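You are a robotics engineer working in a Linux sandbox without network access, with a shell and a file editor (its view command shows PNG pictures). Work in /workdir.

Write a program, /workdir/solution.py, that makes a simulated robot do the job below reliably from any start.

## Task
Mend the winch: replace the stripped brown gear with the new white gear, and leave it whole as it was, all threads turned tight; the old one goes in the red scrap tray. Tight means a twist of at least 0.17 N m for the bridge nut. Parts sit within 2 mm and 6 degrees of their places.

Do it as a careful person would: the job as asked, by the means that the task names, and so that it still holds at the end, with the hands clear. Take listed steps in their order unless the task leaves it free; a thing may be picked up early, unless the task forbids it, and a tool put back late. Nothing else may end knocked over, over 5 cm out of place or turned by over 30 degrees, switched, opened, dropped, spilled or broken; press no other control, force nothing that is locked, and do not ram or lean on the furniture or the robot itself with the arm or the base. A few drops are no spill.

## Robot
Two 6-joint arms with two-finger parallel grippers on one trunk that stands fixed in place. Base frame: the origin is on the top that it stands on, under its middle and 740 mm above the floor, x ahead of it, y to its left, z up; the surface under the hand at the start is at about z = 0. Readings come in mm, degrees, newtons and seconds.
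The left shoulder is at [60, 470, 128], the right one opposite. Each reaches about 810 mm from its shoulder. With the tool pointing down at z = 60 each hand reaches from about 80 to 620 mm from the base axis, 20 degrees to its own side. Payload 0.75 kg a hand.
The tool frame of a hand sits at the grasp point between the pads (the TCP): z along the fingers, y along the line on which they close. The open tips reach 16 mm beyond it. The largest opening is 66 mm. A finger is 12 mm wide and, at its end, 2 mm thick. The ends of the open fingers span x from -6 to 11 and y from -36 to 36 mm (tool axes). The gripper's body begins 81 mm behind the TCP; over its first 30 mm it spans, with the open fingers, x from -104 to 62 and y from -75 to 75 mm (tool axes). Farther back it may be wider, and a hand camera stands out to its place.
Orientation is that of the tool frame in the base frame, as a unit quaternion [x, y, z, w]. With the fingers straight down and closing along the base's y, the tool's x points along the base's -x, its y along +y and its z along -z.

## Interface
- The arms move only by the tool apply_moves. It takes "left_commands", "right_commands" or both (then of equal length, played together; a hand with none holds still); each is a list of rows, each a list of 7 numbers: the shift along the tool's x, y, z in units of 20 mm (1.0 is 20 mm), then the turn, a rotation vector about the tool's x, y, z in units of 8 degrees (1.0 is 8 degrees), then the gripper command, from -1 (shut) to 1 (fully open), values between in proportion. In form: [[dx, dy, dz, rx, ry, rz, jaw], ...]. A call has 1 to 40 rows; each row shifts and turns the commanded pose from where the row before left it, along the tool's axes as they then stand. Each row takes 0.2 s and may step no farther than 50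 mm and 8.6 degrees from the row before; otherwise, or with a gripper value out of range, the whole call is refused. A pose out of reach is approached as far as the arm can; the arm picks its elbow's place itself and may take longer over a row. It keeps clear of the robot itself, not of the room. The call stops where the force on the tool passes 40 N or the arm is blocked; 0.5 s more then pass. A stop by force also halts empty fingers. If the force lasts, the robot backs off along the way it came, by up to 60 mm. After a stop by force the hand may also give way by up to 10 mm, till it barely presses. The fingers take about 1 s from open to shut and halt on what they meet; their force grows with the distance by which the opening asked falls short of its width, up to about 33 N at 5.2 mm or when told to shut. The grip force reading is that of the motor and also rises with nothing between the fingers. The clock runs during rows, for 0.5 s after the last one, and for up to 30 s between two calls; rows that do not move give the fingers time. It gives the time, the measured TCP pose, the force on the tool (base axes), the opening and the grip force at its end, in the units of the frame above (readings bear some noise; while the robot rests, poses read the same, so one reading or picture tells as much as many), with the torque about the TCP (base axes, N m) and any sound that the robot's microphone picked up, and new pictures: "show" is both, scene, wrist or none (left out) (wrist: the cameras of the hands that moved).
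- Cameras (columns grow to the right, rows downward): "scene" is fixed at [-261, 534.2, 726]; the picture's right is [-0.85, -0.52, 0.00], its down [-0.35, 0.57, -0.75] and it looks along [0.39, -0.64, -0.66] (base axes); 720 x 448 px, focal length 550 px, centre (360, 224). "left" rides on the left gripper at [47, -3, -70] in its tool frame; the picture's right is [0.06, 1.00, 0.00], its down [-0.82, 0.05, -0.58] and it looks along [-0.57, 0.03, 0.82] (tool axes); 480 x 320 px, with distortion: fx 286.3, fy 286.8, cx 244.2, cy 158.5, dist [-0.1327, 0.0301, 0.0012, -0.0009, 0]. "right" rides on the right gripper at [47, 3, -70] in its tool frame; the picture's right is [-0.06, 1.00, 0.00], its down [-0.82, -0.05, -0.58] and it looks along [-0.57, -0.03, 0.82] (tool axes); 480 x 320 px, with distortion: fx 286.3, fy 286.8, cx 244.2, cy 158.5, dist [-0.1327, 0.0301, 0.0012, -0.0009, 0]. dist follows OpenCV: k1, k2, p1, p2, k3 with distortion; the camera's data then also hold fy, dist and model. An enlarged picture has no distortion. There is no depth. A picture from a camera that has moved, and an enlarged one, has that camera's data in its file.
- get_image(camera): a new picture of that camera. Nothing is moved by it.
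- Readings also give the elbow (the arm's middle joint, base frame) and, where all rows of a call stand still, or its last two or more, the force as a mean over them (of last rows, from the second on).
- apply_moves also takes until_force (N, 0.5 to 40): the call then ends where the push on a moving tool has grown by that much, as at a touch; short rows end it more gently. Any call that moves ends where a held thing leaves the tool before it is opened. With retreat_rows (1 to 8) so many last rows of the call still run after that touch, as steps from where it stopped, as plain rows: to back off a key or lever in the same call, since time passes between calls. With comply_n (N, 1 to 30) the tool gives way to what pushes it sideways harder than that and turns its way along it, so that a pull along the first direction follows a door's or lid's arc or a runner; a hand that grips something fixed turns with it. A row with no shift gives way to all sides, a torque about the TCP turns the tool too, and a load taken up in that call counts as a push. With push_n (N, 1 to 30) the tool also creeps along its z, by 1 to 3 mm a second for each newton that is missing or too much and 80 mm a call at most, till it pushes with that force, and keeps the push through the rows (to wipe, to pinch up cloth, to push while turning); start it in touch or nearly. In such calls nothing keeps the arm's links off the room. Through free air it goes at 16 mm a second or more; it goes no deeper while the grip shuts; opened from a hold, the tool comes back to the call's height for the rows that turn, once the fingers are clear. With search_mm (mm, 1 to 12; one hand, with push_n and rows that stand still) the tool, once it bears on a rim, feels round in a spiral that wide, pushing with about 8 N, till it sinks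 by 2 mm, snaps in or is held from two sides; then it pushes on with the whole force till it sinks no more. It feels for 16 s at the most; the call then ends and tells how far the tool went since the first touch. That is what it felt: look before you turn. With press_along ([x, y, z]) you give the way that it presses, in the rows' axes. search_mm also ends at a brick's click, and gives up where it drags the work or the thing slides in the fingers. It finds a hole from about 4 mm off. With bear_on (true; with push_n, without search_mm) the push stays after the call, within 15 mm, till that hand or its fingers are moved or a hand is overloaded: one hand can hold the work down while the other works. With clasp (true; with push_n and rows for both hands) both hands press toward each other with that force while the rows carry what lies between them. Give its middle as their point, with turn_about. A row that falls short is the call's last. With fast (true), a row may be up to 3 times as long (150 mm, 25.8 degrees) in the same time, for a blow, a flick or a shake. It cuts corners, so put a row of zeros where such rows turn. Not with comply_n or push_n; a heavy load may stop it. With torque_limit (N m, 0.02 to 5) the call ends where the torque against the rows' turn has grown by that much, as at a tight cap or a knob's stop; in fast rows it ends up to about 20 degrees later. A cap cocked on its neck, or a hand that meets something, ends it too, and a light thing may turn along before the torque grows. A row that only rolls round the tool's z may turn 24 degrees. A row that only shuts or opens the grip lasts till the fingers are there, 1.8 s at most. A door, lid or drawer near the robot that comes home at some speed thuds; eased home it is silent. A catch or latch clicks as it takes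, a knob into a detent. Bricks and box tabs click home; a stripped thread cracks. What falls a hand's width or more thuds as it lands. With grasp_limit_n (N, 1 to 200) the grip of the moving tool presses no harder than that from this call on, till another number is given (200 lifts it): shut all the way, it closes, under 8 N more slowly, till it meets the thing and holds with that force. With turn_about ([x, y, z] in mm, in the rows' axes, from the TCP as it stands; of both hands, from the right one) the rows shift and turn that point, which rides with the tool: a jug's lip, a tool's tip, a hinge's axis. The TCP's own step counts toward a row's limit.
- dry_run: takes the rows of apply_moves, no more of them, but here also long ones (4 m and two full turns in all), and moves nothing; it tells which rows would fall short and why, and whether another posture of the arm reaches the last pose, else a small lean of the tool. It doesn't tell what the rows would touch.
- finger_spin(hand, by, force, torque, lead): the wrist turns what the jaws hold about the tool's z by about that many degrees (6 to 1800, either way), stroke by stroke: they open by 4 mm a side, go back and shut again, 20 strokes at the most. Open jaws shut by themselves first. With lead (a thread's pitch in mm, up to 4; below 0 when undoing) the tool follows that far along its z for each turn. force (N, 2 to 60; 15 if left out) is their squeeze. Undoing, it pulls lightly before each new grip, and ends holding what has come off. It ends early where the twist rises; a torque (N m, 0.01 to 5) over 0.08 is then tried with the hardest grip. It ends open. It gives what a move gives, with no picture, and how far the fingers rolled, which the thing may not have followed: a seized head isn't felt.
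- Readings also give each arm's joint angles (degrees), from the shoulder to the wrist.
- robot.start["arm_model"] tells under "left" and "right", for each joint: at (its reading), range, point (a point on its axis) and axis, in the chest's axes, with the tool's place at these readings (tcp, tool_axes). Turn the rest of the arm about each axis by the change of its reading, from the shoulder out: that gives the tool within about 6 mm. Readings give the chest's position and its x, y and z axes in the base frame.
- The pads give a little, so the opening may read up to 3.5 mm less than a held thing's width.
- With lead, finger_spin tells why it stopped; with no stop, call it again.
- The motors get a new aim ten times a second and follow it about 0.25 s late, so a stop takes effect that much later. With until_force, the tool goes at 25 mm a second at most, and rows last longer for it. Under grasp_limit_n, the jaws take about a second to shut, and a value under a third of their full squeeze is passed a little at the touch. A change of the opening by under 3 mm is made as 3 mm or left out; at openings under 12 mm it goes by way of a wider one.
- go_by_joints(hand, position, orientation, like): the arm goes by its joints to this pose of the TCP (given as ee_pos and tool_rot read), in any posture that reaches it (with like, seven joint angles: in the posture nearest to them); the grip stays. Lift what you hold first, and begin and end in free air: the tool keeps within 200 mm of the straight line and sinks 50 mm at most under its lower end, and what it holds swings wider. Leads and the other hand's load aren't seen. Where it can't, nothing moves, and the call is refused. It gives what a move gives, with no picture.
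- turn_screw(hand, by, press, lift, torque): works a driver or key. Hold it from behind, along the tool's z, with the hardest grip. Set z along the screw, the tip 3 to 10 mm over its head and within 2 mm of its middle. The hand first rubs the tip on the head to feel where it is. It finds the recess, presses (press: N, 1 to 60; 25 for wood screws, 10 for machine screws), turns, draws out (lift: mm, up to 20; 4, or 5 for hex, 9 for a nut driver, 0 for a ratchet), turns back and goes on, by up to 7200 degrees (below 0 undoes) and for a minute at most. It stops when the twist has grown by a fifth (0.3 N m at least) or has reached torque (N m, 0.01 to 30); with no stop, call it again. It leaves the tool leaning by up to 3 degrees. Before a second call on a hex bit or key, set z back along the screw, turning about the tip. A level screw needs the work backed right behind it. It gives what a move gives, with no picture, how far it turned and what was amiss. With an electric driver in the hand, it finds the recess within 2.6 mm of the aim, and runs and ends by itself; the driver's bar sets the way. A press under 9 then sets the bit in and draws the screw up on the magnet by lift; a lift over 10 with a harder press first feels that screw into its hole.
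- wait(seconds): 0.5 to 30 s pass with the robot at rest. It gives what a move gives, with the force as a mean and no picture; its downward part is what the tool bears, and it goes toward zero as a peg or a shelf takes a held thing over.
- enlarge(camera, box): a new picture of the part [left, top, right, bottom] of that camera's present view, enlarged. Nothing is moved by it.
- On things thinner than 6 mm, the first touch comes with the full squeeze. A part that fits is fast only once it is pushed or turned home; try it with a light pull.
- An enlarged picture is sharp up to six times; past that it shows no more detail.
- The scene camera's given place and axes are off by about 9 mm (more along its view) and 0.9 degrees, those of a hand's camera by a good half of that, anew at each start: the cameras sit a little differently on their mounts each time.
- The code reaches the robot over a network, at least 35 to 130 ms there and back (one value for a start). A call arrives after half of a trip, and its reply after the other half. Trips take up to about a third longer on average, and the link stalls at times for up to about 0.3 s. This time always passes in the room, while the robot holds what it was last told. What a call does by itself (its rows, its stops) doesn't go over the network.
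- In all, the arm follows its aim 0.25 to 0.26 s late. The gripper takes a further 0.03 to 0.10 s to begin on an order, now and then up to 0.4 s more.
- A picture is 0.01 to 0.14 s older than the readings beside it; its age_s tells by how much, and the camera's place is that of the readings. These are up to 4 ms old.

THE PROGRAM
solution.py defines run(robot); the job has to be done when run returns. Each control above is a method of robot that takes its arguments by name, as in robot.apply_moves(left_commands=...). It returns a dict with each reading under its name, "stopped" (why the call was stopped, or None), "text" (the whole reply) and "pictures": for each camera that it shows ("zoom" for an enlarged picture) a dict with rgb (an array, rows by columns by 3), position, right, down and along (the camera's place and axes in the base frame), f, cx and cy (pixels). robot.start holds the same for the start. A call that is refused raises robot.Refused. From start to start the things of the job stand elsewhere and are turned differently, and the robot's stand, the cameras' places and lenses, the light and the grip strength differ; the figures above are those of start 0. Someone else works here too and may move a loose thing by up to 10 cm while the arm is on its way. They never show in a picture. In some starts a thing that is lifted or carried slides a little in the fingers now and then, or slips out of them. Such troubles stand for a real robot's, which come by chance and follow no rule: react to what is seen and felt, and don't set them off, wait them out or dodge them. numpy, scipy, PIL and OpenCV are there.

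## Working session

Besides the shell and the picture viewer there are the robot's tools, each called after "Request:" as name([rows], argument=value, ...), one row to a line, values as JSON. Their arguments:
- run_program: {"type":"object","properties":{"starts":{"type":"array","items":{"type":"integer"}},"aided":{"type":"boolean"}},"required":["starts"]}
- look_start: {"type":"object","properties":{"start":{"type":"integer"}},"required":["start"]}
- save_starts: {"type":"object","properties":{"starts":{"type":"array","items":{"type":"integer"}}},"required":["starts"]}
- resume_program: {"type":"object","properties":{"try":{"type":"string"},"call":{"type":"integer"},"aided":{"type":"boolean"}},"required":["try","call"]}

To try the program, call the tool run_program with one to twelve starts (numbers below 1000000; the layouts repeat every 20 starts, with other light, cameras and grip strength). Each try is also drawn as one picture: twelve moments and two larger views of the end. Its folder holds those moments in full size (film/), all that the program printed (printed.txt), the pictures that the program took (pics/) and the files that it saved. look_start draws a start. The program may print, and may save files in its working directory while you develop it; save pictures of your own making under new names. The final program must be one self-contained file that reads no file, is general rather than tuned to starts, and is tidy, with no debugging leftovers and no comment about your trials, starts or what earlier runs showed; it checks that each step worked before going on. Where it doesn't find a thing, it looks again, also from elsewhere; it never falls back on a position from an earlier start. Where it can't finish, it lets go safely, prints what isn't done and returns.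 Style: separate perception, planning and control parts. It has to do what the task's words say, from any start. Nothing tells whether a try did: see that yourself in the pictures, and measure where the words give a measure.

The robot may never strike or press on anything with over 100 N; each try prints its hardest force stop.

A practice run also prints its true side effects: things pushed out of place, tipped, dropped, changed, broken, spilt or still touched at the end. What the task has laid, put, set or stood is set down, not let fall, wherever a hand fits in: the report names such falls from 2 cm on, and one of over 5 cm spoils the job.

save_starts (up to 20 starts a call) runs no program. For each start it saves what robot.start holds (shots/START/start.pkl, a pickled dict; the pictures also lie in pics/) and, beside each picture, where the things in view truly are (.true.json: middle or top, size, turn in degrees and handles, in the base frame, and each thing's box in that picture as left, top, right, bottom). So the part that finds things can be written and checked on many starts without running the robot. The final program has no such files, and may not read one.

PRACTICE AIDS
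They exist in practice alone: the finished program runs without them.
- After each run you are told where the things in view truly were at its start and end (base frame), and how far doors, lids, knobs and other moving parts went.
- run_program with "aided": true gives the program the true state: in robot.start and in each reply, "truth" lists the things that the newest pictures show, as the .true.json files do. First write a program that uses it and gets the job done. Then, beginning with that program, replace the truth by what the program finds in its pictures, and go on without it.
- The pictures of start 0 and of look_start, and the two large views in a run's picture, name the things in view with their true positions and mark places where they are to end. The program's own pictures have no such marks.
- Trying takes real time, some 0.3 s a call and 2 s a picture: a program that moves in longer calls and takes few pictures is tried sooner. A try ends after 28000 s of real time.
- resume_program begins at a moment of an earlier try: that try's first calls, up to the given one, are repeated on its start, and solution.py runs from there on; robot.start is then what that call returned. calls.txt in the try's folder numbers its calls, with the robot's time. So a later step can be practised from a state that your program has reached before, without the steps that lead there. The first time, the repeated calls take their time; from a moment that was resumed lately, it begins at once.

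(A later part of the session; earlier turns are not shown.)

```bash
cd /workdir; ls; ls src dev; wc -l src/*.py; cat src/10_geometry.py src/20_shapes.py src/25_model.py
```

```text
__pycache__
dev
pics
runs
shots
solution.py
src
start0
dev:
base0.py
build.sh
bundle.py
col1.py
fing0.py
fing1.py
fing2.py
fing3.py
fits.py
fric1.py
geo1.py
geo2.py
geo3.py
hooks.py
kin.pkl
kin1.py
lay.py
lib.py
mont.py
show.py
sv1.py
t_data.py
t_dis.py
t_fric.py
t_survey.py

src:
10_geometry.py
20_shapes.py
25_model.py
30_vision.py
40_plan.py
50_world.py
60_planning.py
70_arm.py
   81 src/10_geometry.py
  118 src/20_shapes.py
   97 src/25_model.py
  209 src/30_vision.py
  108 src/40_plan.py
  153 src/50_world.py
  105 src/60_planning.py
  241 src/70_arm.py
 1112 total
import cv2
import numpy as np
from scipy.optimize import least_squares
from scipy.spatial import ConvexHull
from scipy.spatial.transform import Rotation

# ============================================================================
# Geometry: poses are 4 x 4 matrices, lengths are mm, angles are degrees
# ============================================================================

EX, EY, EZ = np.eye(3)


def unit(v):
    return v / np.maximum(np.linalg.norm(v, axis=-1, keepdims=True), 1e-9)


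def turn(vector):
    """Rotation matrix of a rotation vector."""
    return Rotation.from_rotvec(np.radians(vector)).as_matrix()


def turn_of(matrix):
    """Rotation vector of a rotation matrix."""
    return np.degrees(Rotation.from_matrix(matrix).as_rotvec())


def pose(position=(0, 0, 0), rotation=None):
    result = np.eye(4)
    result[:3, 3] = position
    if rotation is not None:
        result[:3, :3] = rotation
    return result


def upright(position, yaw=0.0):
    return pose(position, turn(EZ * yaw))


def inverse(frame):
    return pose(-frame[:3, :3].T @ frame[:3, 3], frame[:3, :3].T)


def carry(frame, points):
    return np.asarray(points, float) @ frame[:3, :3].T + frame[:3, 3]


def shifted(frame, offset):
    return pose(offset) @ frame


def twisted(frame, twist):
    """The frame shifted by twist[:3] and turned about its origin by twist[3:]."""
    return pose(frame[:3, 3] + twist[:3], turn(twist[3:]) @ frame[:3, :3])


def twist_between(start, end):
    return np.r_[end[:3, 3] - start[:3, 3], turn_of(end[:3, :3] @ start[:3, :3].T)]


def yaw_of(frame):
    return float(np.degrees(np.arctan2(frame[1, 0], frame[0, 0])))


def tilt_of(frame):
    return float(np.degrees(np.arccos(np.clip(frame[2, 2], -1, 1))))


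def wrapped(angle, period=360.0):
    return (angle + period / 2) % period - period / 2


def look_of(tool):
    """The direction in which the camera of a hand looks."""
    return wrapped(yaw_of(tool) + 180)


def fingers_down(position, yaw):
    """Tool pose with the fingers straight down and the camera looking toward yaw."""
    return pose(position, turn(EZ * yaw) @ np.diag([-1.0, 1.0, -1.0]))


# ============================================================================
# Shapes: simple solids that give their edges and can be hit by rays
# ============================================================================

SKIN = 0.2


def slab(origin, rays, low, high):
    """Ray parameters at which rays enter and leave the range low..high of one axis."""
    rays = np.where(np.abs(rays) < 1e-9, 1e-9, rays)
    a, b = (low - origin) / rays, (high - origin) / rays
    return np.minimum(a, b), np.maximum(a, b)


def line_samples(start, end, step):
    start, end = np.asarray(start, float), np.asarray(end, float)
    count = max(2, int(np.linalg.norm(end - start) / step))
    share = (np.arange(count)[:, None] + 0.5) / count
    return start + share * (end - start), np.tile(unit(end - start), (count, 1))


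class Cylinder:
    """An upright cylinder. Its edges are any of t(op rim), b(ottom rim) and s(ides)."""

    def __init__(self, x, y, radius, low, high, colour, edges="tbs", step=2.0):
        self.centre, self.radius, self.low, self.high = np.array([x, y], float), radius, low, high
        self.colour, self.kinds, self.step = colour, edges, step

    def hit(self, origin, rays):
        offset = origin[:2] - self.centre
        a = np.maximum((rays[:, :2] ** 2).sum(1), 1e-12)
        b = rays[:, :2] @ offset
        square = b * b - a * (offset @ offset - (self.radius - SKIN) ** 2)
        root = np.sqrt(np.maximum(square, 0))
        enter, leave = slab(origin[2], rays[:, 2], self.low, self.high - SKIN)
        enter, leave = np.maximum(enter, (-b - root) / a), np.minimum(leave, (root - b) / a)
        return np.where((square > 0) & (enter < leave) & (enter > 0), enter, np.inf)

    def edges(self, eye):
        count = max(14, int(2 * np.pi * round(self.radius) / self.step))
        angle = np.arange(count) * 2 * np.pi / count
        radial = np.c_[np.cos(angle), np.sin(angle), np.zeros(count)]
        for kind, z in (("t", self.high), ("b", self.low)):
            if kind in self.kinds:
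                yield np.r_[self.centre, z] + self.radius * radial, np.cross(EZ, radial)
        offset = eye[:2] - self.centre
        if "s" in self.kinds:
            spread = np.arccos(min(1.0, self.radius / max(np.linalg.norm(offset), 1e-6)))
            for side in np.arctan2(offset[1], offset[0]) + np.array([-spread, spread]):
                foot = self.centre + self.radius * np.array([np.cos(side), np.sin(side)])
                yield line_samples([*foot, self.low], [*foot, self.high], self.step)


class Block:
    """A box whose top edges are rounded by fillet and whose corners are left out over corner."""

    def __init__(self, low, high, colour, fillet=0.0, corner=2.0, edges="tb", step=3.0):
        self.low, self.high = np.array(low, float), np.array(high, float)
        self.colour, self.fillet, self.corner, self.kinds, self.step = colour, fillet, corner, edges, step

    def hit(self, origin, rays):
        skin = SKIN + 0.3 * self.fillet
        enter, leave = slab(origin, rays, self.low + [skin, skin, 0], self.high - skin)
        enter, leave = enter.max(1), leave.min(1)
        return np.where((enter < leave) & (enter > 0), enter, np.inf)

    def edges(self, eye):
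        for axis in (0, 1):
            for sign, place in ((-1, self.low[axis]), (1, self.high[axis])):
                outward = sign * np.eye(3)[axis]
                start, end = self.low + self.corner, self.high - self.corner
                start[axis] = end[axis] = place
                facing = sign * (eye[axis] - place) > 0
                if facing and "b" in self.kinds:
                    start[2] = end[2] = self.low[2]
                    yield line_samples(start, end, self.step)
                if "t" in self.kinds and not (facing and self.fillet):
                    start[2] = end[2] = self.high[2]
                    points, along = line_samples(start, end, self.step)
                    points -= self.fillet * (outward + EZ)
                    normal = unit(np.cross(along, eye - points))
                    yield points + self.fillet * normal * np.sign(normal @ (outward + EZ))[:, None], along


class Hull:
    """A convex solid, with edges between the listed pairs of its corners."""

    def __init__(self, corners, pairs, colour, step=1.0):
        self.corners, self.pairs, self.colour, self.step = np.array(corners, float), pairs, colour, step
        self.faces = ConvexHull(self.corners).equations

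    def hit(self, origin, rays):
        closing = rays @ self.faces[:, :3].T
        closing = np.where(np.abs(closing) < 1e-9, 1e-9, closing)
        distance = -(self.faces[:, :3] @ origin + self.faces[:, 3] + SKIN) / closing
        enter = np.where(closing < 0, distance, -np.inf).max(1)
        leave = np.where(closing > 0, distance, np.inf).min(1)
        return np.where((enter < leave) & (enter > 0), enter, np.inf)

    def edges(self, eye):
        for a, b in self.pairs:
            yield line_samples(self.corners[a], self.corners[b], self.step)


class Placed:
    """A solid that is set into another frame."""

    def __init__(self, solid, frame):
        self.solid, self.frame, self.back, self.colour = solid, frame, inverse(frame), solid.colour

    def hit(self, origin, rays):
        return self.solid.hit(carry(self.back, origin), rays @ self.frame[:3, :3])

    def edges(self, eye):
        for points, along in self.solid.edges(carry(self.back, eye)):
            yield carry(self.frame, points), along @ self.frame[:3, :3].T


# ============================================================================
# What the things look like. The winch's frame lies on the table under the
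# middle pin, with y toward the first gear and x toward the motor's side.
# ============================================================================

TABLE, BLUE, METAL, BLACK = (180, 168, 138), (70, 88, 112), (200, 200, 198), (48, 48, 47)
YELLOW, RED, GREEN, BROWN = (225, 180, 50), (170, 62, 55), (62, 125, 72), (130, 105, 72)
WHITE, BRASS, HOLE = (210, 206, 196), (165, 122, 40), (120, 120, 118)

TIP = np.array([2.5, 0.0, 16.0])


def fingers(opening):
    """The ends of both fingers, in the tool's frame."""
    corners = np.array([(-5, 0, 0), (5, 0, 0), (5, 1.6, 0), (-5, 1.6, 0),
                        (-18.3, 3.7, -36), (18.3, 3.7, -36), (11.8, 18.1, -36), (-11.8, 18.1, -36)])
    return [Hull((corners + [0, opening / 2, 0]) * [1, side, 1] + TIP, [(0, 1), (0, 4), (2, 6)], BLACK)
            for side in (-1, 1)]


def finger_bulk(opening):
    """Corners of two convex lumps a finger that hold all of it that the hand's camera sees."""
    blade = np.array([(-5, 0, 0), (5, 0, 0), (5, 1.6, 0), (-27.2, 6.2, -60), (16.3, 6.2, -60), (16.3, 29, -60)])
    root = np.array([(13, 3.7, -38), (13, 60, -38), (24, 5, -50), (24, 60, -50),
                     (24, 5, -66), (24, 60, -66), (-20, 6, -60), (-20, 60, -60)])
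    return [(lump + [0, opening / 2, 0]) * [1, side, 1] + TIP for lump in (blade, root) for side in (-1, 1)]


STUD_Y, STUD_TOP, PIN_TOP, STUB_TOP, KEY_TOP = 86.0, 87.0, 78.5, 64.5, 93.0


def frame_solids():
    """The fixed parts of the winch."""
    solids = [Block([-37, -100, 0], [62.5, 100, 30], BLUE, fillet=2.5, corner=4, edges="t"),
              Block([-7.3, -118.2, 0], [32.7, 118.2, 2], METAL, corner=1, edges="t"),
              Cylinder(40.4, 40, 14.5, 31, 38.5, BRASS, ""), Cylinder(40.4, 40, 9.6, 31, 39.2, BRASS, "t")]
    for y in (-STUD_Y, STUD_Y):
        solids += [Cylinder(0, y, 7, 30, 72, METAL), Cylinder(0, y, 2.95, 72, STUD_TOP - 1, HOLE, "s"),
                   Cylinder(0, y, 2.1, 80, STUD_TOP, METAL, "t")]
    for y, collar, top in ((40, 31, PIN_TOP), (0, 41, PIN_TOP), (-40, 51, STUB_TOP)):
        solids += [Cylinder(0, y, 6.9, 30, collar, BRASS), Cylinder(0, y, 2.95, collar, top - 2, HOLE, "s"),
                   Cylinder(0, y, 1.9, collar, top, METAL, "t")]
    return solids


def gear_solids(colour, height):
    return [Cylinder(0, 0, 29.5, 0, 7.5, colour, ""), Cylinder(0, 0, 24.5, 0, 8, colour, "t"),
            Cylinder(0, 0, 14.5, 8, 19.5, colour, ""), Cylinder(0, 0, 7, 20, height, colour, "ts", 1.0)]


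def output_gear_solids():
    return [Cylinder(0, 0, 29.5, 0, 7.5, RED, ""), Cylinder(0, 0, 24.5, 0, 8, RED, "t"),
            Cylinder(0, 0, 11, 8, 19.8, RED, "tb", 1.5), Cylinder(0, 0, 8.1, 20, 29.8, RED, "t", 1.5),
            Cylinder(0, 0, 6.8, 30, 42, RED, "")]


def bridge_solids():
    return [Block([-15, -100, 0], [15, 100, 8], METAL, corner=8), Cylinder(0, -40, 8.25, 7, 8.01, HOLE, "t"),
            *(Cylinder(0, y, 3.2, 7, 8.01, HOLE, "t") for y in (-STUD_Y, 0, 40, STUD_Y))]


def drum_solids():
    return [Cylinder(0, 0, 19, 19, 22, YELLOW), Cylinder(0, 0, 15, 3, 19, YELLOW, "s"),
            Cylinder(0, 0, 19, 0, 3, YELLOW)]


def nut_solids():
    return [Cylinder(0, 0, 12.1, 3.2, 14.8, BLACK, step=1.5)]


class Part:
    """A part of the winch and where it is believed to be. Its frame lies in the middle of its foot.

    tone: the class of its colour; size: its length (0 if it is round), breadth and height;
    seat: its foot in the winch's frame; clear: the height of its foot when just off its pins;
    width: what the fingers take hold of; tips: how high above its foot the fingertips go.
    """

    def __init__(self, name, solids, tone, size, seat, clear, width, tips):
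        self.name, self.solids, self.tone = name, solids, tone
        self.length, self.breadth, self.height = size
        self.seat, self.clear, self.width, self.tips = pose(seat), clear, width, tips
        self.threaded = name.endswith("nut")
        self.frame, self.fitted, self.in_hand = None, False, None


def make_parts():
    parts = [Part("drum", drum_solids(), "yellow", (0, 38, 22), (0, -40, 81), KEY_TOP, 38, 8),
             Part("far nut", nut_solids(), "black", (0, 25, 15), (0, -STUD_Y, 80), STUD_TOP, 25, 4.5),
             Part("near nut", nut_solids(), "black", (0, 25, 15), (0, STUD_Y, 80), STUD_TOP, 25, 4.5),
             Part("bridge", bridge_solids(), "grey", (200, 30, 8), (0, 0, 72), KEY_TOP, 30, 1),
             Part("red gear", output_gear_solids(), "red", (0, 58, 42), (0, -40, 51), STUB_TOP, 22, 11),
             Part("green gear", gear_solids(GREEN, 30), "green", (0, 58, 30), (0, 0, 41), PIN_TOP, 14, 21.5),
             Part("brown gear", gear_solids(BROWN, 40), "brown", (0, 58, 40), (0, 40, 31), PIN_TOP, 14, 24),
             Part("white gear", gear_solids(WHITE, 40), "white", (0, 58, 40), (0, 40, 31), PIN_TOP, 14, 24)]
    return {part.name: part for part in parts}
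```

```bash
cd /workdir; cat src/30_vision.py src/40_plan.py
```

```text
# ============================================================================
# Perception: pictures, and the fitting of shapes to their edges
# ============================================================================

def camera_pose(data):
    axes = np.c_[data["right"], data["down"], data["along"]]
    return pose(data["position"], Rotation.from_matrix(axes).as_matrix())


class Picture:
    """A picture with its lens. Points are given in the camera's frame."""

    def __init__(self, data):
        self.rgb = np.asarray(data["rgb"]).astype(np.float32)
        self.smooth = cv2.GaussianBlur(self.rgb, (0, 0), 0.7)
        self.size = np.array(self.rgb.shape[1::-1])
        self.focal = np.array([data["f"], data.get("fy", data["f"])], float)
        self.centre = np.array([data["cx"], data["cy"]], float) - 0.5
        self.distortion = np.array(data.get("dist", np.zeros(5)), float)
        self.covered = np.zeros(self.rgb.shape[:2], np.uint8)

    def project(self, points):
        plane = points[..., :2] / np.maximum(points[..., 2:], 1.0)
        x, y = plane[..., 0], plane[..., 1]
        k1, k2, p1, p2, k3 = self.distortion
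        r2 = np.minimum(x * x + y * y, 2.0)
        gain = 1 + r2 * (k1 + r2 * (k2 + r2 * k3))
        bent = np.stack([x * gain + 2 * p1 * x * y + p2 * (r2 + 2 * x * x),
                         y * gain + p1 * (r2 + 2 * y * y) + 2 * p2 * x * y], -1)
        return bent * self.focal + self.centre

    def rays(self, pixels):
        pixels = np.asarray(pixels, float)
        rays = np.concatenate([(pixels - self.centre) / self.focal, np.ones_like(pixels[..., :1])], -1)
        if self.distortion.any():
            for _ in range(8):
                rays[..., :2] += (pixels - self.project(rays)) / self.focal
        return unit(rays)

    def shows(self, pixels, margin=2):
        """Which pixels lie in the picture and are not covered by the fingers."""
        inside = ((pixels >= margin) & (pixels <= self.size - 1 - margin)).all(-1)
        index = np.clip(np.rint(pixels), 0, self.size - 1).astype(int)
        return inside & (self.covered[index[..., 1], index[..., 0]] == 0)

    def cover(self, lumps):
        """Mark as covered what lies behind these convex lumps."""
        for lump in lumps:
            a, b = np.triu_indices(len(lump), 1)
            points = (lump[a] + np.linspace(0, 1, 12)[:, None, None] * (lump[b] - lump[a])).reshape(-1, 3)
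            points = points[(points[:, 2] > 8) & (np.linalg.norm(points[:, :2], axis=1) < 1.4 * points[:, 2])]
            if len(points) > 2:
                cv2.fillConvexPoly(self.covered, cv2.convexHull(np.rint(self.project(points)).astype(np.int32)), 1)
        self.covered = cv2.dilate(self.covered, np.ones((5, 5), np.uint8))

    def sample(self, pixels, image=None):
        """Values at a two-dimensional array of pixels."""
        image = self.smooth if image is None else image
        return cv2.remap(image, pixels.astype(np.float32), None, cv2.INTER_LINEAR, borderMode=cv2.BORDER_REPLICATE)


def cast(bodies, rays):
    """Distance to and colour of what each ray from the camera meets first.

    A body is a pair: its solids and its pose in the camera's frame.
    """
    depth = np.full(len(rays), np.inf)
    colour = np.tile(np.array(TABLE, float), (len(rays), 1))
    for solids, frame in bodies:
        eye, local = inverse(frame)[:3, 3], rays @ frame[:3, :3]
        for solid in solids:
            distance = solid.hit(eye, local)
            nearer = distance < depth
            if nearer.any():
                depth[nearer], colour[nearer] = distance[nearer], solid.colour
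    return depth, colour


class Outline:
    """The edge points of a body that a picture should show, with the colour step across each."""

    def __init__(self, picture, solids, frame, others=()):
        eye = inverse(frame)[:3, 3]
        pieces = [(p, t, np.full(len(p), i)) for i, solid in enumerate(solids) for p, t in solid.edges(eye)]
        points, along, owner = (np.concatenate(part) for part in zip(*pieces))
        seen = carry(frame, points)
        pixels = picture.project(seen)
        tangent = picture.project(carry(frame, points + 0.2 * along)) - pixels
        normal = unit(tangent)[:, ::-1] * [1, -1]
        bodies = [(solids, frame), *others]
        distance = np.linalg.norm(seen, axis=1)
        keep = (seen[:, 2] > 20) & picture.shows(pixels) & (cast(bodies, unit(seen))[0] > distance - 0.3)
        keep &= np.linalg.norm(tangent, axis=1) * distance > 0.05 * picture.focal[0]
        aside = normal * (0.7 * picture.focal[0] / distance)[:, None]
        before, after = (cast(bodies, picture.rays(pixels + side * aside))[1] for side in (-1, 1))
        self.points, self.pixels, self.normal, self.owner = points[keep], pixels[keep], normal[keep], owner[keep]
        self.step = np.log((after[keep] + 15) / (before[keep] + 15))
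        self.scale = picture.focal[0] / np.median(distance)

    def response(self, gradient):
        """How well relative colour gradients (point, place, channel) agree with the expected steps."""
        step_light = self.step.mean(1)
        step_hue = self.step - step_light[:, None]
        size = np.linalg.norm(step_hue, axis=1)
        light = gradient.mean(-1)
        hue = np.einsum("npc,nc->np", gradient, unit(step_hue))
        signed = light * np.sign(step_light)[:, None]
        light = np.where((np.abs(step_light) > 0.9)[:, None], np.maximum(signed, 0), np.abs(light))
        trust = np.clip(size / 0.4, 0, 1)[:, None]
        return np.maximum(0, 1.5 * trust * hue + (1 - 0.6 * trust) * light)

    def profiles(self, picture, reach):
        """Edge response along each point's normal, at whole pixels from -reach to reach."""
        offsets = np.arange(-reach - 1, reach + 2)
        line = self.pixels[:, None] + offsets[None, :, None] * self.normal[:, None]
        tangent = self.normal[:, None, ::-1] * [1, -1]
        colours = sum(picture.sample(line + k * tangent) for k in (-1.2, 0, 1.2)) / 3
        level = cv2.blur(colours, (7, 1), borderType=cv2.BORDER_REPLICATE)[:, 1:-1] + 20
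        response = self.response((colours[:, 2:] - colours[:, :-2]) / level)
        return response * picture.shows(line[:, 1:-1], 1)


def edge_peaks(response, count=4):
    """Places (in pixels from the middle) and strengths of the best few maxima of each profile."""
    left, middle, right = response[:, :-2], response[:, 1:-1], response[:, 2:]
    peaks = np.where((middle >= left) & (middle > right) & (left > 0) & (right > 0), middle, 0)
    order = np.argsort(-peaks, axis=1)[:, :count]
    left, middle, right, peaks = (np.take_along_axis(a, order, 1) for a in (left, middle, right, peaks))
    fine = 0.5 * (right - left) / np.maximum(2 * middle - left - right, 1e-6)
    return order + 1 - response.shape[1] // 2 + np.clip(fine, -0.5, 0.5), peaks


class Fit:
    """The pose of a body that best explains a picture's edges.

    The guess may be wrong by a shift and a turn in the axes of pivot, with the spreads in sigma.
    support is the share of the expected edge points that were found; covariance is the doubt that is left.
    """

    def __init__(self, picture, solids, guess, pivot, sigma, others=(), search=True):
        self.picture, self.solids, self.guess, self.pivot, self.others = picture, solids, guess, pivot, others
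        self.sigma = np.array(sigma, float)
        self.twist, self.covariance = np.zeros(6), np.diag(self.sigma ** 2)
        self.support, self.count = 0.0, 0
        for breadth in (1.0, 0.35) if search else ():
            self.search(breadth)
        for widths in ((2.5, 1.8, 1.3), (1.5, 1.0, 0.8, 0.7)):
            self.refine(widths)

    def moved(self, twist):
        return self.pivot @ twisted(np.eye(4), twist) @ inverse(self.pivot) @ self.guess

    @property
    def frame(self):
        return self.moved(self.twist)

    def linearise(self):
        """The outline at the present pose, and how far each part of a twist moves its points."""
        self.outline = outline = Outline(self.picture, self.solids, self.frame, self.others)
        self.count = len(outline.points)
        moves = [self.picture.project(carry(self.moved(self.twist + 0.05 * e), outline.points)) - outline.pixels
                 for e in np.eye(6)]
        return outline, np.einsum("kni,ni->nk", np.array(moves), outline.normal) / 0.05

    def search(self, breadth):
        """Move to the best of many random twists, narrowing in on it."""
        outline, slope = self.linearise()
        if self.count < 12:
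            return
        spread = breadth * self.sigma
        reach = int(np.clip(2.6 * np.percentile(np.linalg.norm(slope * spread, axis=1), 80), 5, 70))
        response = outline.profiles(self.picture, reach)
        response = (response / (response + 0.12)).astype(np.float32)
        rows = np.arange(self.count)[::max(1, self.count // 220)]
        random = np.random.default_rng(0)
        best = np.zeros((1, 6))
        for share in (1.0, 0.5, 0.3, 0.15, 0.08):
            blur = max(0.7, 0.1 * share * reach)
            table = cv2.GaussianBlur(cv2.dilate(response, np.ones((1, 2 * int(blur / 2) + 1))), (0, 1), blur)
            trials = best[random.integers(len(best), size=2500)] + random.normal(size=(2500, 6)) * spread * share
            trials[:len(best)] = best
            place = np.clip(np.rint(trials @ slope[rows].T).astype(int) + reach, 0, 2 * reach)
            score = table[rows, place].mean(1) - 0.003 * (((trials + self.twist) / self.sigma) ** 2).sum(1)
            best = trials[np.argsort(-score)[:max(1, int(60 * share))]]
        self.twist = self.twist + best[0]

    def refine(self, widths):
        """Least squares on the nearest strong edges, with a window that narrows."""
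        outline, slope = self.linearise()
        if self.count < 12:
            self.support = 0.0
            return
        places, strengths = edge_peaks(outline.profiles(self.picture, 7))
        strengths = strengths ** 2 / (strengths ** 2 + 0.07 ** 2)
        change, rows = np.zeros(6), np.arange(self.count)
        for width in np.repeat(widths, 2):
            misfit = places - (slope @ change)[:, None]
            merit = strengths * np.exp(-0.5 * (misfit / width) ** 2)
            choice = merit.argmax(1)
            weight = merit[rows, choice]
            information = (slope.T * weight) @ slope + np.diag(self.sigma ** -2.0)
            pull = slope.T @ (weight * misfit[rows, choice]) - (self.twist + change) / self.sigma ** 2
            change = change + np.linalg.solve(information, pull)
        self.twist = self.twist + change
        self.covariance = np.linalg.inv(information)
        self.weight, self.misfit = weight, misfit[rows, choice]
        self.support = float(np.mean(weight > 0.15))



# ============================================================================
# Perception: the table from above, and things on it by their colour and size
# ============================================================================

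CELL = 3.0
CELLS = np.stack(np.meshgrid(np.arange(-130, 630, CELL), np.arange(-620, 620, CELL), indexing="ij"), -1)


def cell_values(grid, points):
    """The values of a grid under these points."""
    index = np.clip(np.rint((points[..., :2] - CELLS[0, 0]) / CELL).astype(int), 0, np.array(grid.shape) - 1)
    return grid[index[..., 0], index[..., 1]]


def gap_to(points, frame, length, breadth):
    """How far points lie outside a rectangle that is long in the frame's y, or a disc if length is 0."""
    local = np.abs((points[..., :2] - frame[:2, 3]) @ turn(EZ * yaw_of(frame))[:2, :2])
    if not length:
        return np.linalg.norm(local, axis=-1) - breadth / 2
    outside = local - [breadth / 2, length / 2]
    return np.linalg.norm(np.maximum(outside, 0), axis=-1) + np.minimum(outside.max(-1), 0)


def gaps_from(mask):
    """The distance of each cell from the marked cells; it is below 0 inside them."""
    outside, inside = (cv2.distanceTransform(m.astype(np.uint8), cv2.DIST_L2, 5) for m in (~mask, mask))
    return CELL * (np.minimum(outside, 300) - inside)


def colour_logs(picture):
    """For each pixel the logarithms of red over green, of blue over green, and of its brightness."""
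    logs = np.log(cv2.GaussianBlur(picture.rgb, (0, 0), 1.0) + 12)
    return np.dstack([logs[..., 0] - logs[..., 1], logs[..., 2] - logs[..., 1], logs.mean(2)])


def table_tone(pictures):
    """The colour that the table has for a camera."""
    logs = np.concatenate([colour_logs(picture)[picture.covered == 0] for picture in pictures])
    red, blue, light = logs.T
    tan = logs[(light > 4.5) & (np.abs(red - 0.08) < 0.12) & (blue > -0.4) & (blue < -0.05)]
    return np.array([np.median(tan[:, 0]), np.percentile(tan[:, 1], 35), np.median(tan[:, 2])])


def colour_classes(picture, table):
    red, blue, light = np.moveaxis(colour_logs(picture) - table, -1, 0)
    red, blue = (hue / np.clip(-table[1] / 0.18, 0.7, 1.2) for hue in (red, blue))
    neutral = (np.abs(red + 0.04) < 0.11) & (blue > 0.06) & (blue < 0.25)
    return {"table": (np.abs(red) < 0.07) & (np.abs(blue + 0.01) < 0.07) & (light > -1.3),
            "red": (red > 0.3) & (blue > -0.25), "green": (red < -0.2) & (blue < 0.1),
            "yellow": blue < -0.35, "blue": (blue > 0.22) & (red < -0.08),
            "brown": (red > 0.04) & (red < 0.3) & (blue < -0.06) & (blue > -0.35),
            "grey": neutral, "white": neutral & (light > -0.9), "black": (neutral & (light < -0.45)) | (light < -1.5)}


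class View:
    """A picture of a hand's camera, with the readings that go with it."""

    def __init__(self, arm):
        self.arm, self.picture, self.reading, self.jacobian = arm, arm.picture(), arm.reading, arm.jacobian
        self.held = [(arm.held.solids, arm.mount @ arm.held.in_hand)] if arm.held else []
        self.classes = None

    @property
    def tool(self):
        return twisted(self.reading, self.arm.error.twist(self.reading, self.jacobian))

    @property
    def lens(self):
        """The change from the base's frame to the camera's."""
        return self.arm.mount @ inverse(self.tool)

    def plan(self, tone, height):
        """Which cells show that colour at that height, and which cells are seen at all."""
        self.classes = self.classes or colour_classes(self.picture, self.arm.table_tone)
        points = carry(self.lens, np.dstack([CELLS, np.full(CELLS.shape[:2], height)]))
        pixels = self.picture.project(points)
        seen = self.picture.shows(pixels) & (np.linalg.norm(points[..., :2], axis=-1) < 1.3 * points[..., 2])
        if self.held:
            seen[seen] = np.isinf(cast(self.held, unit(points[seen]))[0])
        return self.picture.sample(pixels, self.classes[tone].astype(np.float32)) * seen, seen.astype(np.float32)


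def shapes_in(views, tone, length, breadth, height, allowed=True, count=3):
    """The likeliest places of a disc or rectangle of one colour: pairs of a score up to 1 and a frame."""
    values, seen = (sum(grids) for grids in zip(*(view.plan(tone, height) for view in views)))
    values, seen = values / np.maximum(seen, 1), np.minimum(seen, 1)
    reach = int(np.hypot(length, breadth) / 2 / CELL) + 6
    offsets = CELL * (np.stack(np.mgrid[:2 * reach + 1, :2 * reach + 1], -1) - reach)
    yaws, scores = np.arange(0, 180, 5) if length else [0], []
    for yaw in yaws:
        gap = gap_to(offsets, upright((0, 0, 0), yaw), length, breadth)
        score = 0
        for weight, zone in ((1, gap < 0), (-1.2, (gap > 4) & (gap < 14))):
            kernel = zone.astype(np.float32) / zone.sum()
            share = cv2.filter2D(seen, -1, kernel, borderType=cv2.BORDER_CONSTANT)
            score = score + weight * cv2.filter2D(values, -1, kernel, borderType=cv2.BORDER_CONSTANT) / (
                0.8 * share + 0.2)
        scores.append(score)
    best, found = np.max(scores, 0) * allowed, []
    for _ in range(count):
        cell = np.unravel_index(best.argmax(), best.shape)
        if best[cell] < 0.2:
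            break
        found.append((float(best[cell]), upright([*CELLS[cell], 0], yaws[np.argmax([s[cell] for s in scores])])))
        best = best * (np.linalg.norm(CELLS - CELLS[cell], axis=-1) > max(breadth, 0.2 * length))
    return found
```

```bash
cd /workdir; cat src/50_world.py src/60_planning.py
```

```text
# ============================================================================
# Perception: where the winch, the tray and the parts are
# ============================================================================

BASE, BASE_MIDDLE, TRAY = (200, 100), pose((12.75, 0, 0)), (140, 110)


class World:
    """What is believed about the things on the table."""

    def __init__(self, shoulders):
        self.winch, self.tray, self.fixed, self.parts = None, None, frame_solids(), make_parts()
        self.off_robot = np.linalg.norm(CELLS, axis=-1) > 60
        for shoulder in shoulders:
            self.off_robot &= np.linalg.norm(CELLS - shoulder[:2], axis=-1) > 105
        self.bare = np.zeros(CELLS.shape[:2], bool)
        self.tall_gap = np.full(CELLS.shape[:2], 300.0)
        for part in self.parts.values():
            part.fitted = part.name != "white gear"

    def seat(self, part):
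        return self.winch @ part.seat

    def winch_solids(self, without=None):
        """The winch as it stands, in its own frame."""
        return self.fixed + [Placed(solid, part.seat if self.winch is None else inverse(self.winch) @ part.frame)
                             for part in self.parts.values() if part.fitted and part is not without
                             for solid in part.solids]

    def base_gap(self, points):
        return gap_to(points, self.winch @ BASE_MIDDLE, BASE[0] + 20, BASE[1])

    def free_gap(self, without=None):
        """The distance of each cell from the nearest thing."""
        gap = np.minimum(gaps_from(~self.bare), self.base_gap(CELLS))
        if self.tray is not None:
            gap = np.minimum(gap, gap_to(CELLS, self.tray, *TRAY))
        for part in self.parts.values():
            if part is not without and part.frame is not None and not part.fitted:
                gap = np.minimum(gap, gap_to(CELLS, part.frame, part.length, part.breadth))
        return gap

    def calibrate(self, arm):
        """Find from the fingers how the camera sits on the hand."""
        picture = arm.picture()
        picture.covered[:] = 0
        fit = Fit(picture, fingers(arm.opening), arm.mount, arm.mount @ pose(TIP), [6, 6, 6, 0.4, 0.4, 0.4])
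        if fit.support > 0.75:
            arm.mount = fit.frame
        return fit.support > 0.75

    def find_winch(self, views):
        """Place the winch by all the views that show it, and let them teach the arms."""
        sightings = []
        for view in views:
            guesses = [view.lens @ frame @ upright((0, 0, 0), yaw) @ inverse(BASE_MIDDLE)
                       for _, frame in shapes_in([view], "blue", *BASE, 30, count=1) for yaw in (0, 180)]
            fits = [Fit(view.picture, self.winch_solids(), guess, guess, [7, 9, 5, 2.5, 2.5, 4]) for guess in guesses]
            fit = max(fits, key=lambda fit: fit.support, default=None)
            if fit and fit.support > 0.72 and fit.count > 330:
                sightings.append((view, fit, inverse(view.lens) @ fit.frame))
        if not sightings:
            return False
        likeliest = max(sightings, key=lambda sighting: sighting[1].support * sighting[1].count)[2]
        sightings = [(view, fit, inverse(fit.frame) @ view.arm.mount) for view, fit, frame in sightings
                     if np.linalg.norm(twist_between(frame, likeliest) / [70, 70, 70, 20, 20, 20]) < 1]

        def misfit(place):
            winch = upright([*place[:2], 0], place[2])
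            return np.concatenate([twist_between(view.reading, winch @ tool) / [8, 8, 8, 3, 3, 4]
                                   for view, _, tool in sightings])

        place = least_squares(misfit, [*likeliest[:2, 3], yaw_of(likeliest)]).x
        self.winch = upright([*place[:2], 0], place[2])
        for view, fit, tool in sightings:
            view.arm.error.learn(view.reading, view.jacobian, self.winch @ tool, np.diag([2, 2, 2, 0.5, 0.5, 0.3]) ** 2)
        for part in self.parts.values():
            part.frame = self.seat(part) if part.fitted else None
        return True

    def map_table(self, views):
        """Mark what is bare table, and what is large enough to be tall."""
        bare, seen = (sum(grids) for grids in zip(*(view.plan("table", 0) for view in views)))
        specks, lumps = (cv2.getStructuringElement(cv2.MORPH_ELLIPSE, (size, size)) for size in (3, 25))
        taken = cv2.morphologyEx((bare < np.maximum(0.6, 0.3 * seen)).astype(np.uint8), cv2.MORPH_OPEN, specks) > 0
        self.bare = ~taken & self.off_robot
        taken &= (seen > 0) & (self.base_gap(CELLS) > 15) & (np.linalg.norm(CELLS, axis=-1) > 120)
        if self.tray is not None:
            taken &= gap_to(CELLS, self.tray, *TRAY) > 15
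        self.tall_gap = gaps_from(cv2.morphologyEx(taken.astype(np.uint8), cv2.MORPH_OPEN, lumps) > 0)

    def find_tray(self, views):
        for score, frame in shapes_in(views, "red", *TRAY, 20, count=1):
            if score > 0.55:
                self.tray = frame
                return True
        return False

    def sight_winch(self, view):
        """Correct the belief about the tool's pose by the winch."""
        arm, lens = view.arm, view.lens
        sigma = np.maximum(arm.error.spread(view.reading, view.jacobian), [2.5, 2.5, 2.5, 0.8, 0.8, 0.8])
        fit = Fit(view.picture, self.winch_solids(), lens @ self.winch, lens @ pose(view.tool[:3, 3]), sigma, view.held)
        if fit.support < 0.58 or fit.count < 40:
            return False
        arm.error.learn(view.reading, view.jacobian, self.winch @ inverse(fit.frame) @ arm.mount, fit.covariance)
        return True

    def sight_held(self, view):
        """Correct the belief about how the part lies in the fingers."""
        arm, part = view.arm, view.arm.held
        winch = [(self.winch_solids(), view.lens @ self.winch)]
        for sigma in ([1, 0.4, 1, 0.7, 2, 0.7], [3, 0.5, 3, 1, 7, 1]):
            fit = Fit(view.picture, part.solids, arm.mount @ part.in_hand, arm.mount @ pose(TIP), sigma, winch)
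            if fit.support > 0.6:
                part.in_hand = inverse(arm.mount) @ fit.frame
                view.held = [(part.solids, fit.frame)]
                return True
        return False

    def fit_part(self, view, part, frame, sigma):
        """Fit a part near this frame; gives the support and the better frame."""
        lens = view.lens
        winch = [(self.winch_solids(without=part), lens @ self.winch)]
        fit = Fit(view.picture, part.solids, lens @ frame, lens @ frame, sigma, winch)
        return fit.support * min(1.0, fit.count / 30), inverse(lens) @ fit.frame

    def sight_loose(self, view, part):
        """Correct the belief about a part that is near where it was."""
        support, frame = self.fit_part(view, part, part.frame, [3, 3, 2, 0.7, 0.7, 1.5])
        if support > 0.6:
            part.frame = frame
        return support > 0.6

    def likely_places(self, views, part):
        """Where the part's colour and size show on the table, the likeliest first."""
        allowed = self.off_robot & (self.base_gap(CELLS) > 0) & (self.tall_gap > -10)
        for other in self.parts.values():
            if other is not part and other.frame is not None and other.tone == part.tone:
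                allowed &= gap_to(CELLS, other.frame, other.length, other.breadth) > 0
        return [frame for _, frame in shapes_in(views, part.tone, part.length, part.breadth, 8, allowed)]

    def find_loose(self, view, part):
        """Look for a part all over a picture."""
        guesses = [frame @ upright((0, 0, 0), yaw) for frame in self.likely_places([view], part)
                   for yaw in ((0, 180) if part.length else (0,))]
        fits = [self.fit_part(view, part, guess, [4, 9 if part.length else 4, 3, 1, 1, 3]) for guess in guesses]
        support, frame = max(fits, key=lambda fit: fit[0], default=(0, None))
        if support > 0.62:
            part.frame = frame
        return support > 0.62


# ============================================================================
# Planning: which arm, which way round, and where to put things
# ============================================================================

CRUISE, HIGH = 148.0, 320.0
STRETCH, EASY_STRETCH = 592.0, 565.0
ROLL_LIMIT, MAST_GAP = 165.0, 150.0
BODY = np.array([(x, y, -81) for x in (-104, -50, 0, 62) for y in (-75, 0, 75)], float)


def above(position, height):
    return np.array([position[0], position[1], height], float)


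def stretch_at(arm, position):
    """How far the arm has to stretch to carry something over this place."""
    return arm.stretch(fingers_down(above(position, CRUISE), arm.heading(position)))


def arms_for(arms, *positions):
    """The arms that reach all these places, the one that stretches least first."""
    stretches = {arm: max(stretch_at(arm, position) for position in positions) for arm in arms}
    return sorted((arm for arm in arms if stretches[arm] < STRETCH), key=stretches.get)


def awkwardness(world, arm, tool):
    """A cost for a pose of the tool: its body near the mast or tall things, its wrist far round."""
    body, roll = carry(tool, BODY), abs(wrapped(look_of(tool) - arm.heading(tool[:3, 3])))
    cost = np.maximum(70 - np.linalg.norm(body[:, :2], axis=1), 0).max()
    cost += np.maximum(20 - 0.4 * body[:, 2] - cell_values(world.tall_gap, body), 0).max()
    cost += np.maximum(25 - gap_to(body, world.winch, 200, 30), 0).max() * (tool[2, 3] < 35)
    return cost + 0.03 * roll + 100 * (roll > ROLL_LIMIT)


def grasp_on(frame, part, yaw):
    """The tool's pose that takes hold of a part."""
    tool = fingers_down(carry(frame, (0, 0, part.tips)), yaw)
    return tool @ pose((0, 0, -TIP[2]))


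def yaw_for(world, arm, part, frame):
    """The best way round to hold a part at this frame."""
    if part.length or (world.base_gap(frame[:3, 3]) < 0 and not part.threaded):
        yaws = yaw_of(frame if part.length else world.winch) + np.array([90, -90])
    else:
        yaws = arm.heading(frame[:3, 3]) + np.arange(-150, 151, 15)
    gap = world.free_gap(without=part)

    def cost(yaw):
        tool = grasp_on(frame, part, yaw)
        tips = carry(tool, [(0, side * (part.width / 2 + 16), 16) for side in (-1, 1)])
        return awkwardness(world, arm, tool) + np.maximum(10 - cell_values(gap, tips), 0).max() * (tips[0, 2] < 30)

    return float(wrapped(min(yaws, key=cost)))


def stroke_for(world, arm, part):
    """The lowest and highest yaw between which the hand can turn a nut."""
    yaws = arm.heading(world.seat(part)[:3, 3]) + np.arange(-160, 161, 10)
    costs = np.array([awkwardness(world, arm, grasp_on(world.seat(part), part, yaw)) for yaw in yaws])
    for steps in (24, 20, 16, 12, 8):
        worst = np.array([costs[first:first + steps + 1].max() for first in range(len(yaws) - steps)])
        if worst.min() < 6:
            break
    return yaws[worst.argmin()], yaws[worst.argmin() + steps]


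def resting_place(world, arms, part, near):
    """A free place on the table for a part, in reach of all these arms."""
    gap, spans = world.free_gap(without=part), []
    for arm in arms:
        spans.append(np.linalg.norm(CELLS - arm.kinematics.shoulder[:2], axis=-1))
    cost = np.linalg.norm(CELLS - near[:2], axis=-1) + 0.7 * np.max(spans, 0)
    shortfalls = [np.max(spans, 0) - 515, 240 - np.min(spans, 0), MAST_GAP - np.linalg.norm(CELLS, axis=-1),
                  125 - gap_to(CELLS, world.winch, 200, 0), 110 - world.tall_gap]
    cost = cost + 10 * np.maximum(shortfalls, 0).sum(0)
    options = []
    for yaw in yaw_of(world.winch) + np.array([0, 30, -30, 60, -60, 90] if part.length else [0]):
        spine = np.linspace(-0.5, 0.5, 11 if part.length else 1)[:, None] * part.length * turn(EZ * yaw)[:2, 1]
        room = np.min([cell_values(gap, CELLS + offset) for offset in spine], 0) - part.breadth / 2
        total = cost + 6 * np.maximum(38 - room, 0) + 1e4 * (room < 15) + abs(yaw - yaw_of(world.winch))
        cell = np.unravel_index(total.argmin(), total.shape)
        options.append((total[cell], upright([*CELLS[cell], 0], yaw)))
    total, frame = min(options, key=lambda option: option[0])
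    if total > 1e4:
        raise Setback(f"there is no room for the {part.name}")
    return frame


def route(arm, target):
    """Poses that lead up, over all that stands on the table and round the mast, and down to target."""
    tool = arm.tool
    start, end = (above(frame[:3, 3], max(frame[2, 3], CRUISE)) for frame in (tool, target))
    first = arm.joints[0] - arm.joints[5]
    first += wrapped(look_of(tool) - first)
    last = arm.heading(end) + wrapped(look_of(target) - arm.heading(end))
    least = min(MAST_GAP, np.linalg.norm(start[:2]), np.linalg.norm(end[:2]))
    poses = [shifted(tool, start - tool[:3, 3])]
    for share in (0.25, 0.5, 0.75):
        point = start + share * (end - start)
        point[:2] *= max(1.0, least / np.linalg.norm(point[:2]))
        poses.append(fingers_down(point, first + share * (last - first)))
    return poses + [shifted(target, end - target[:3, 3]), target]
```

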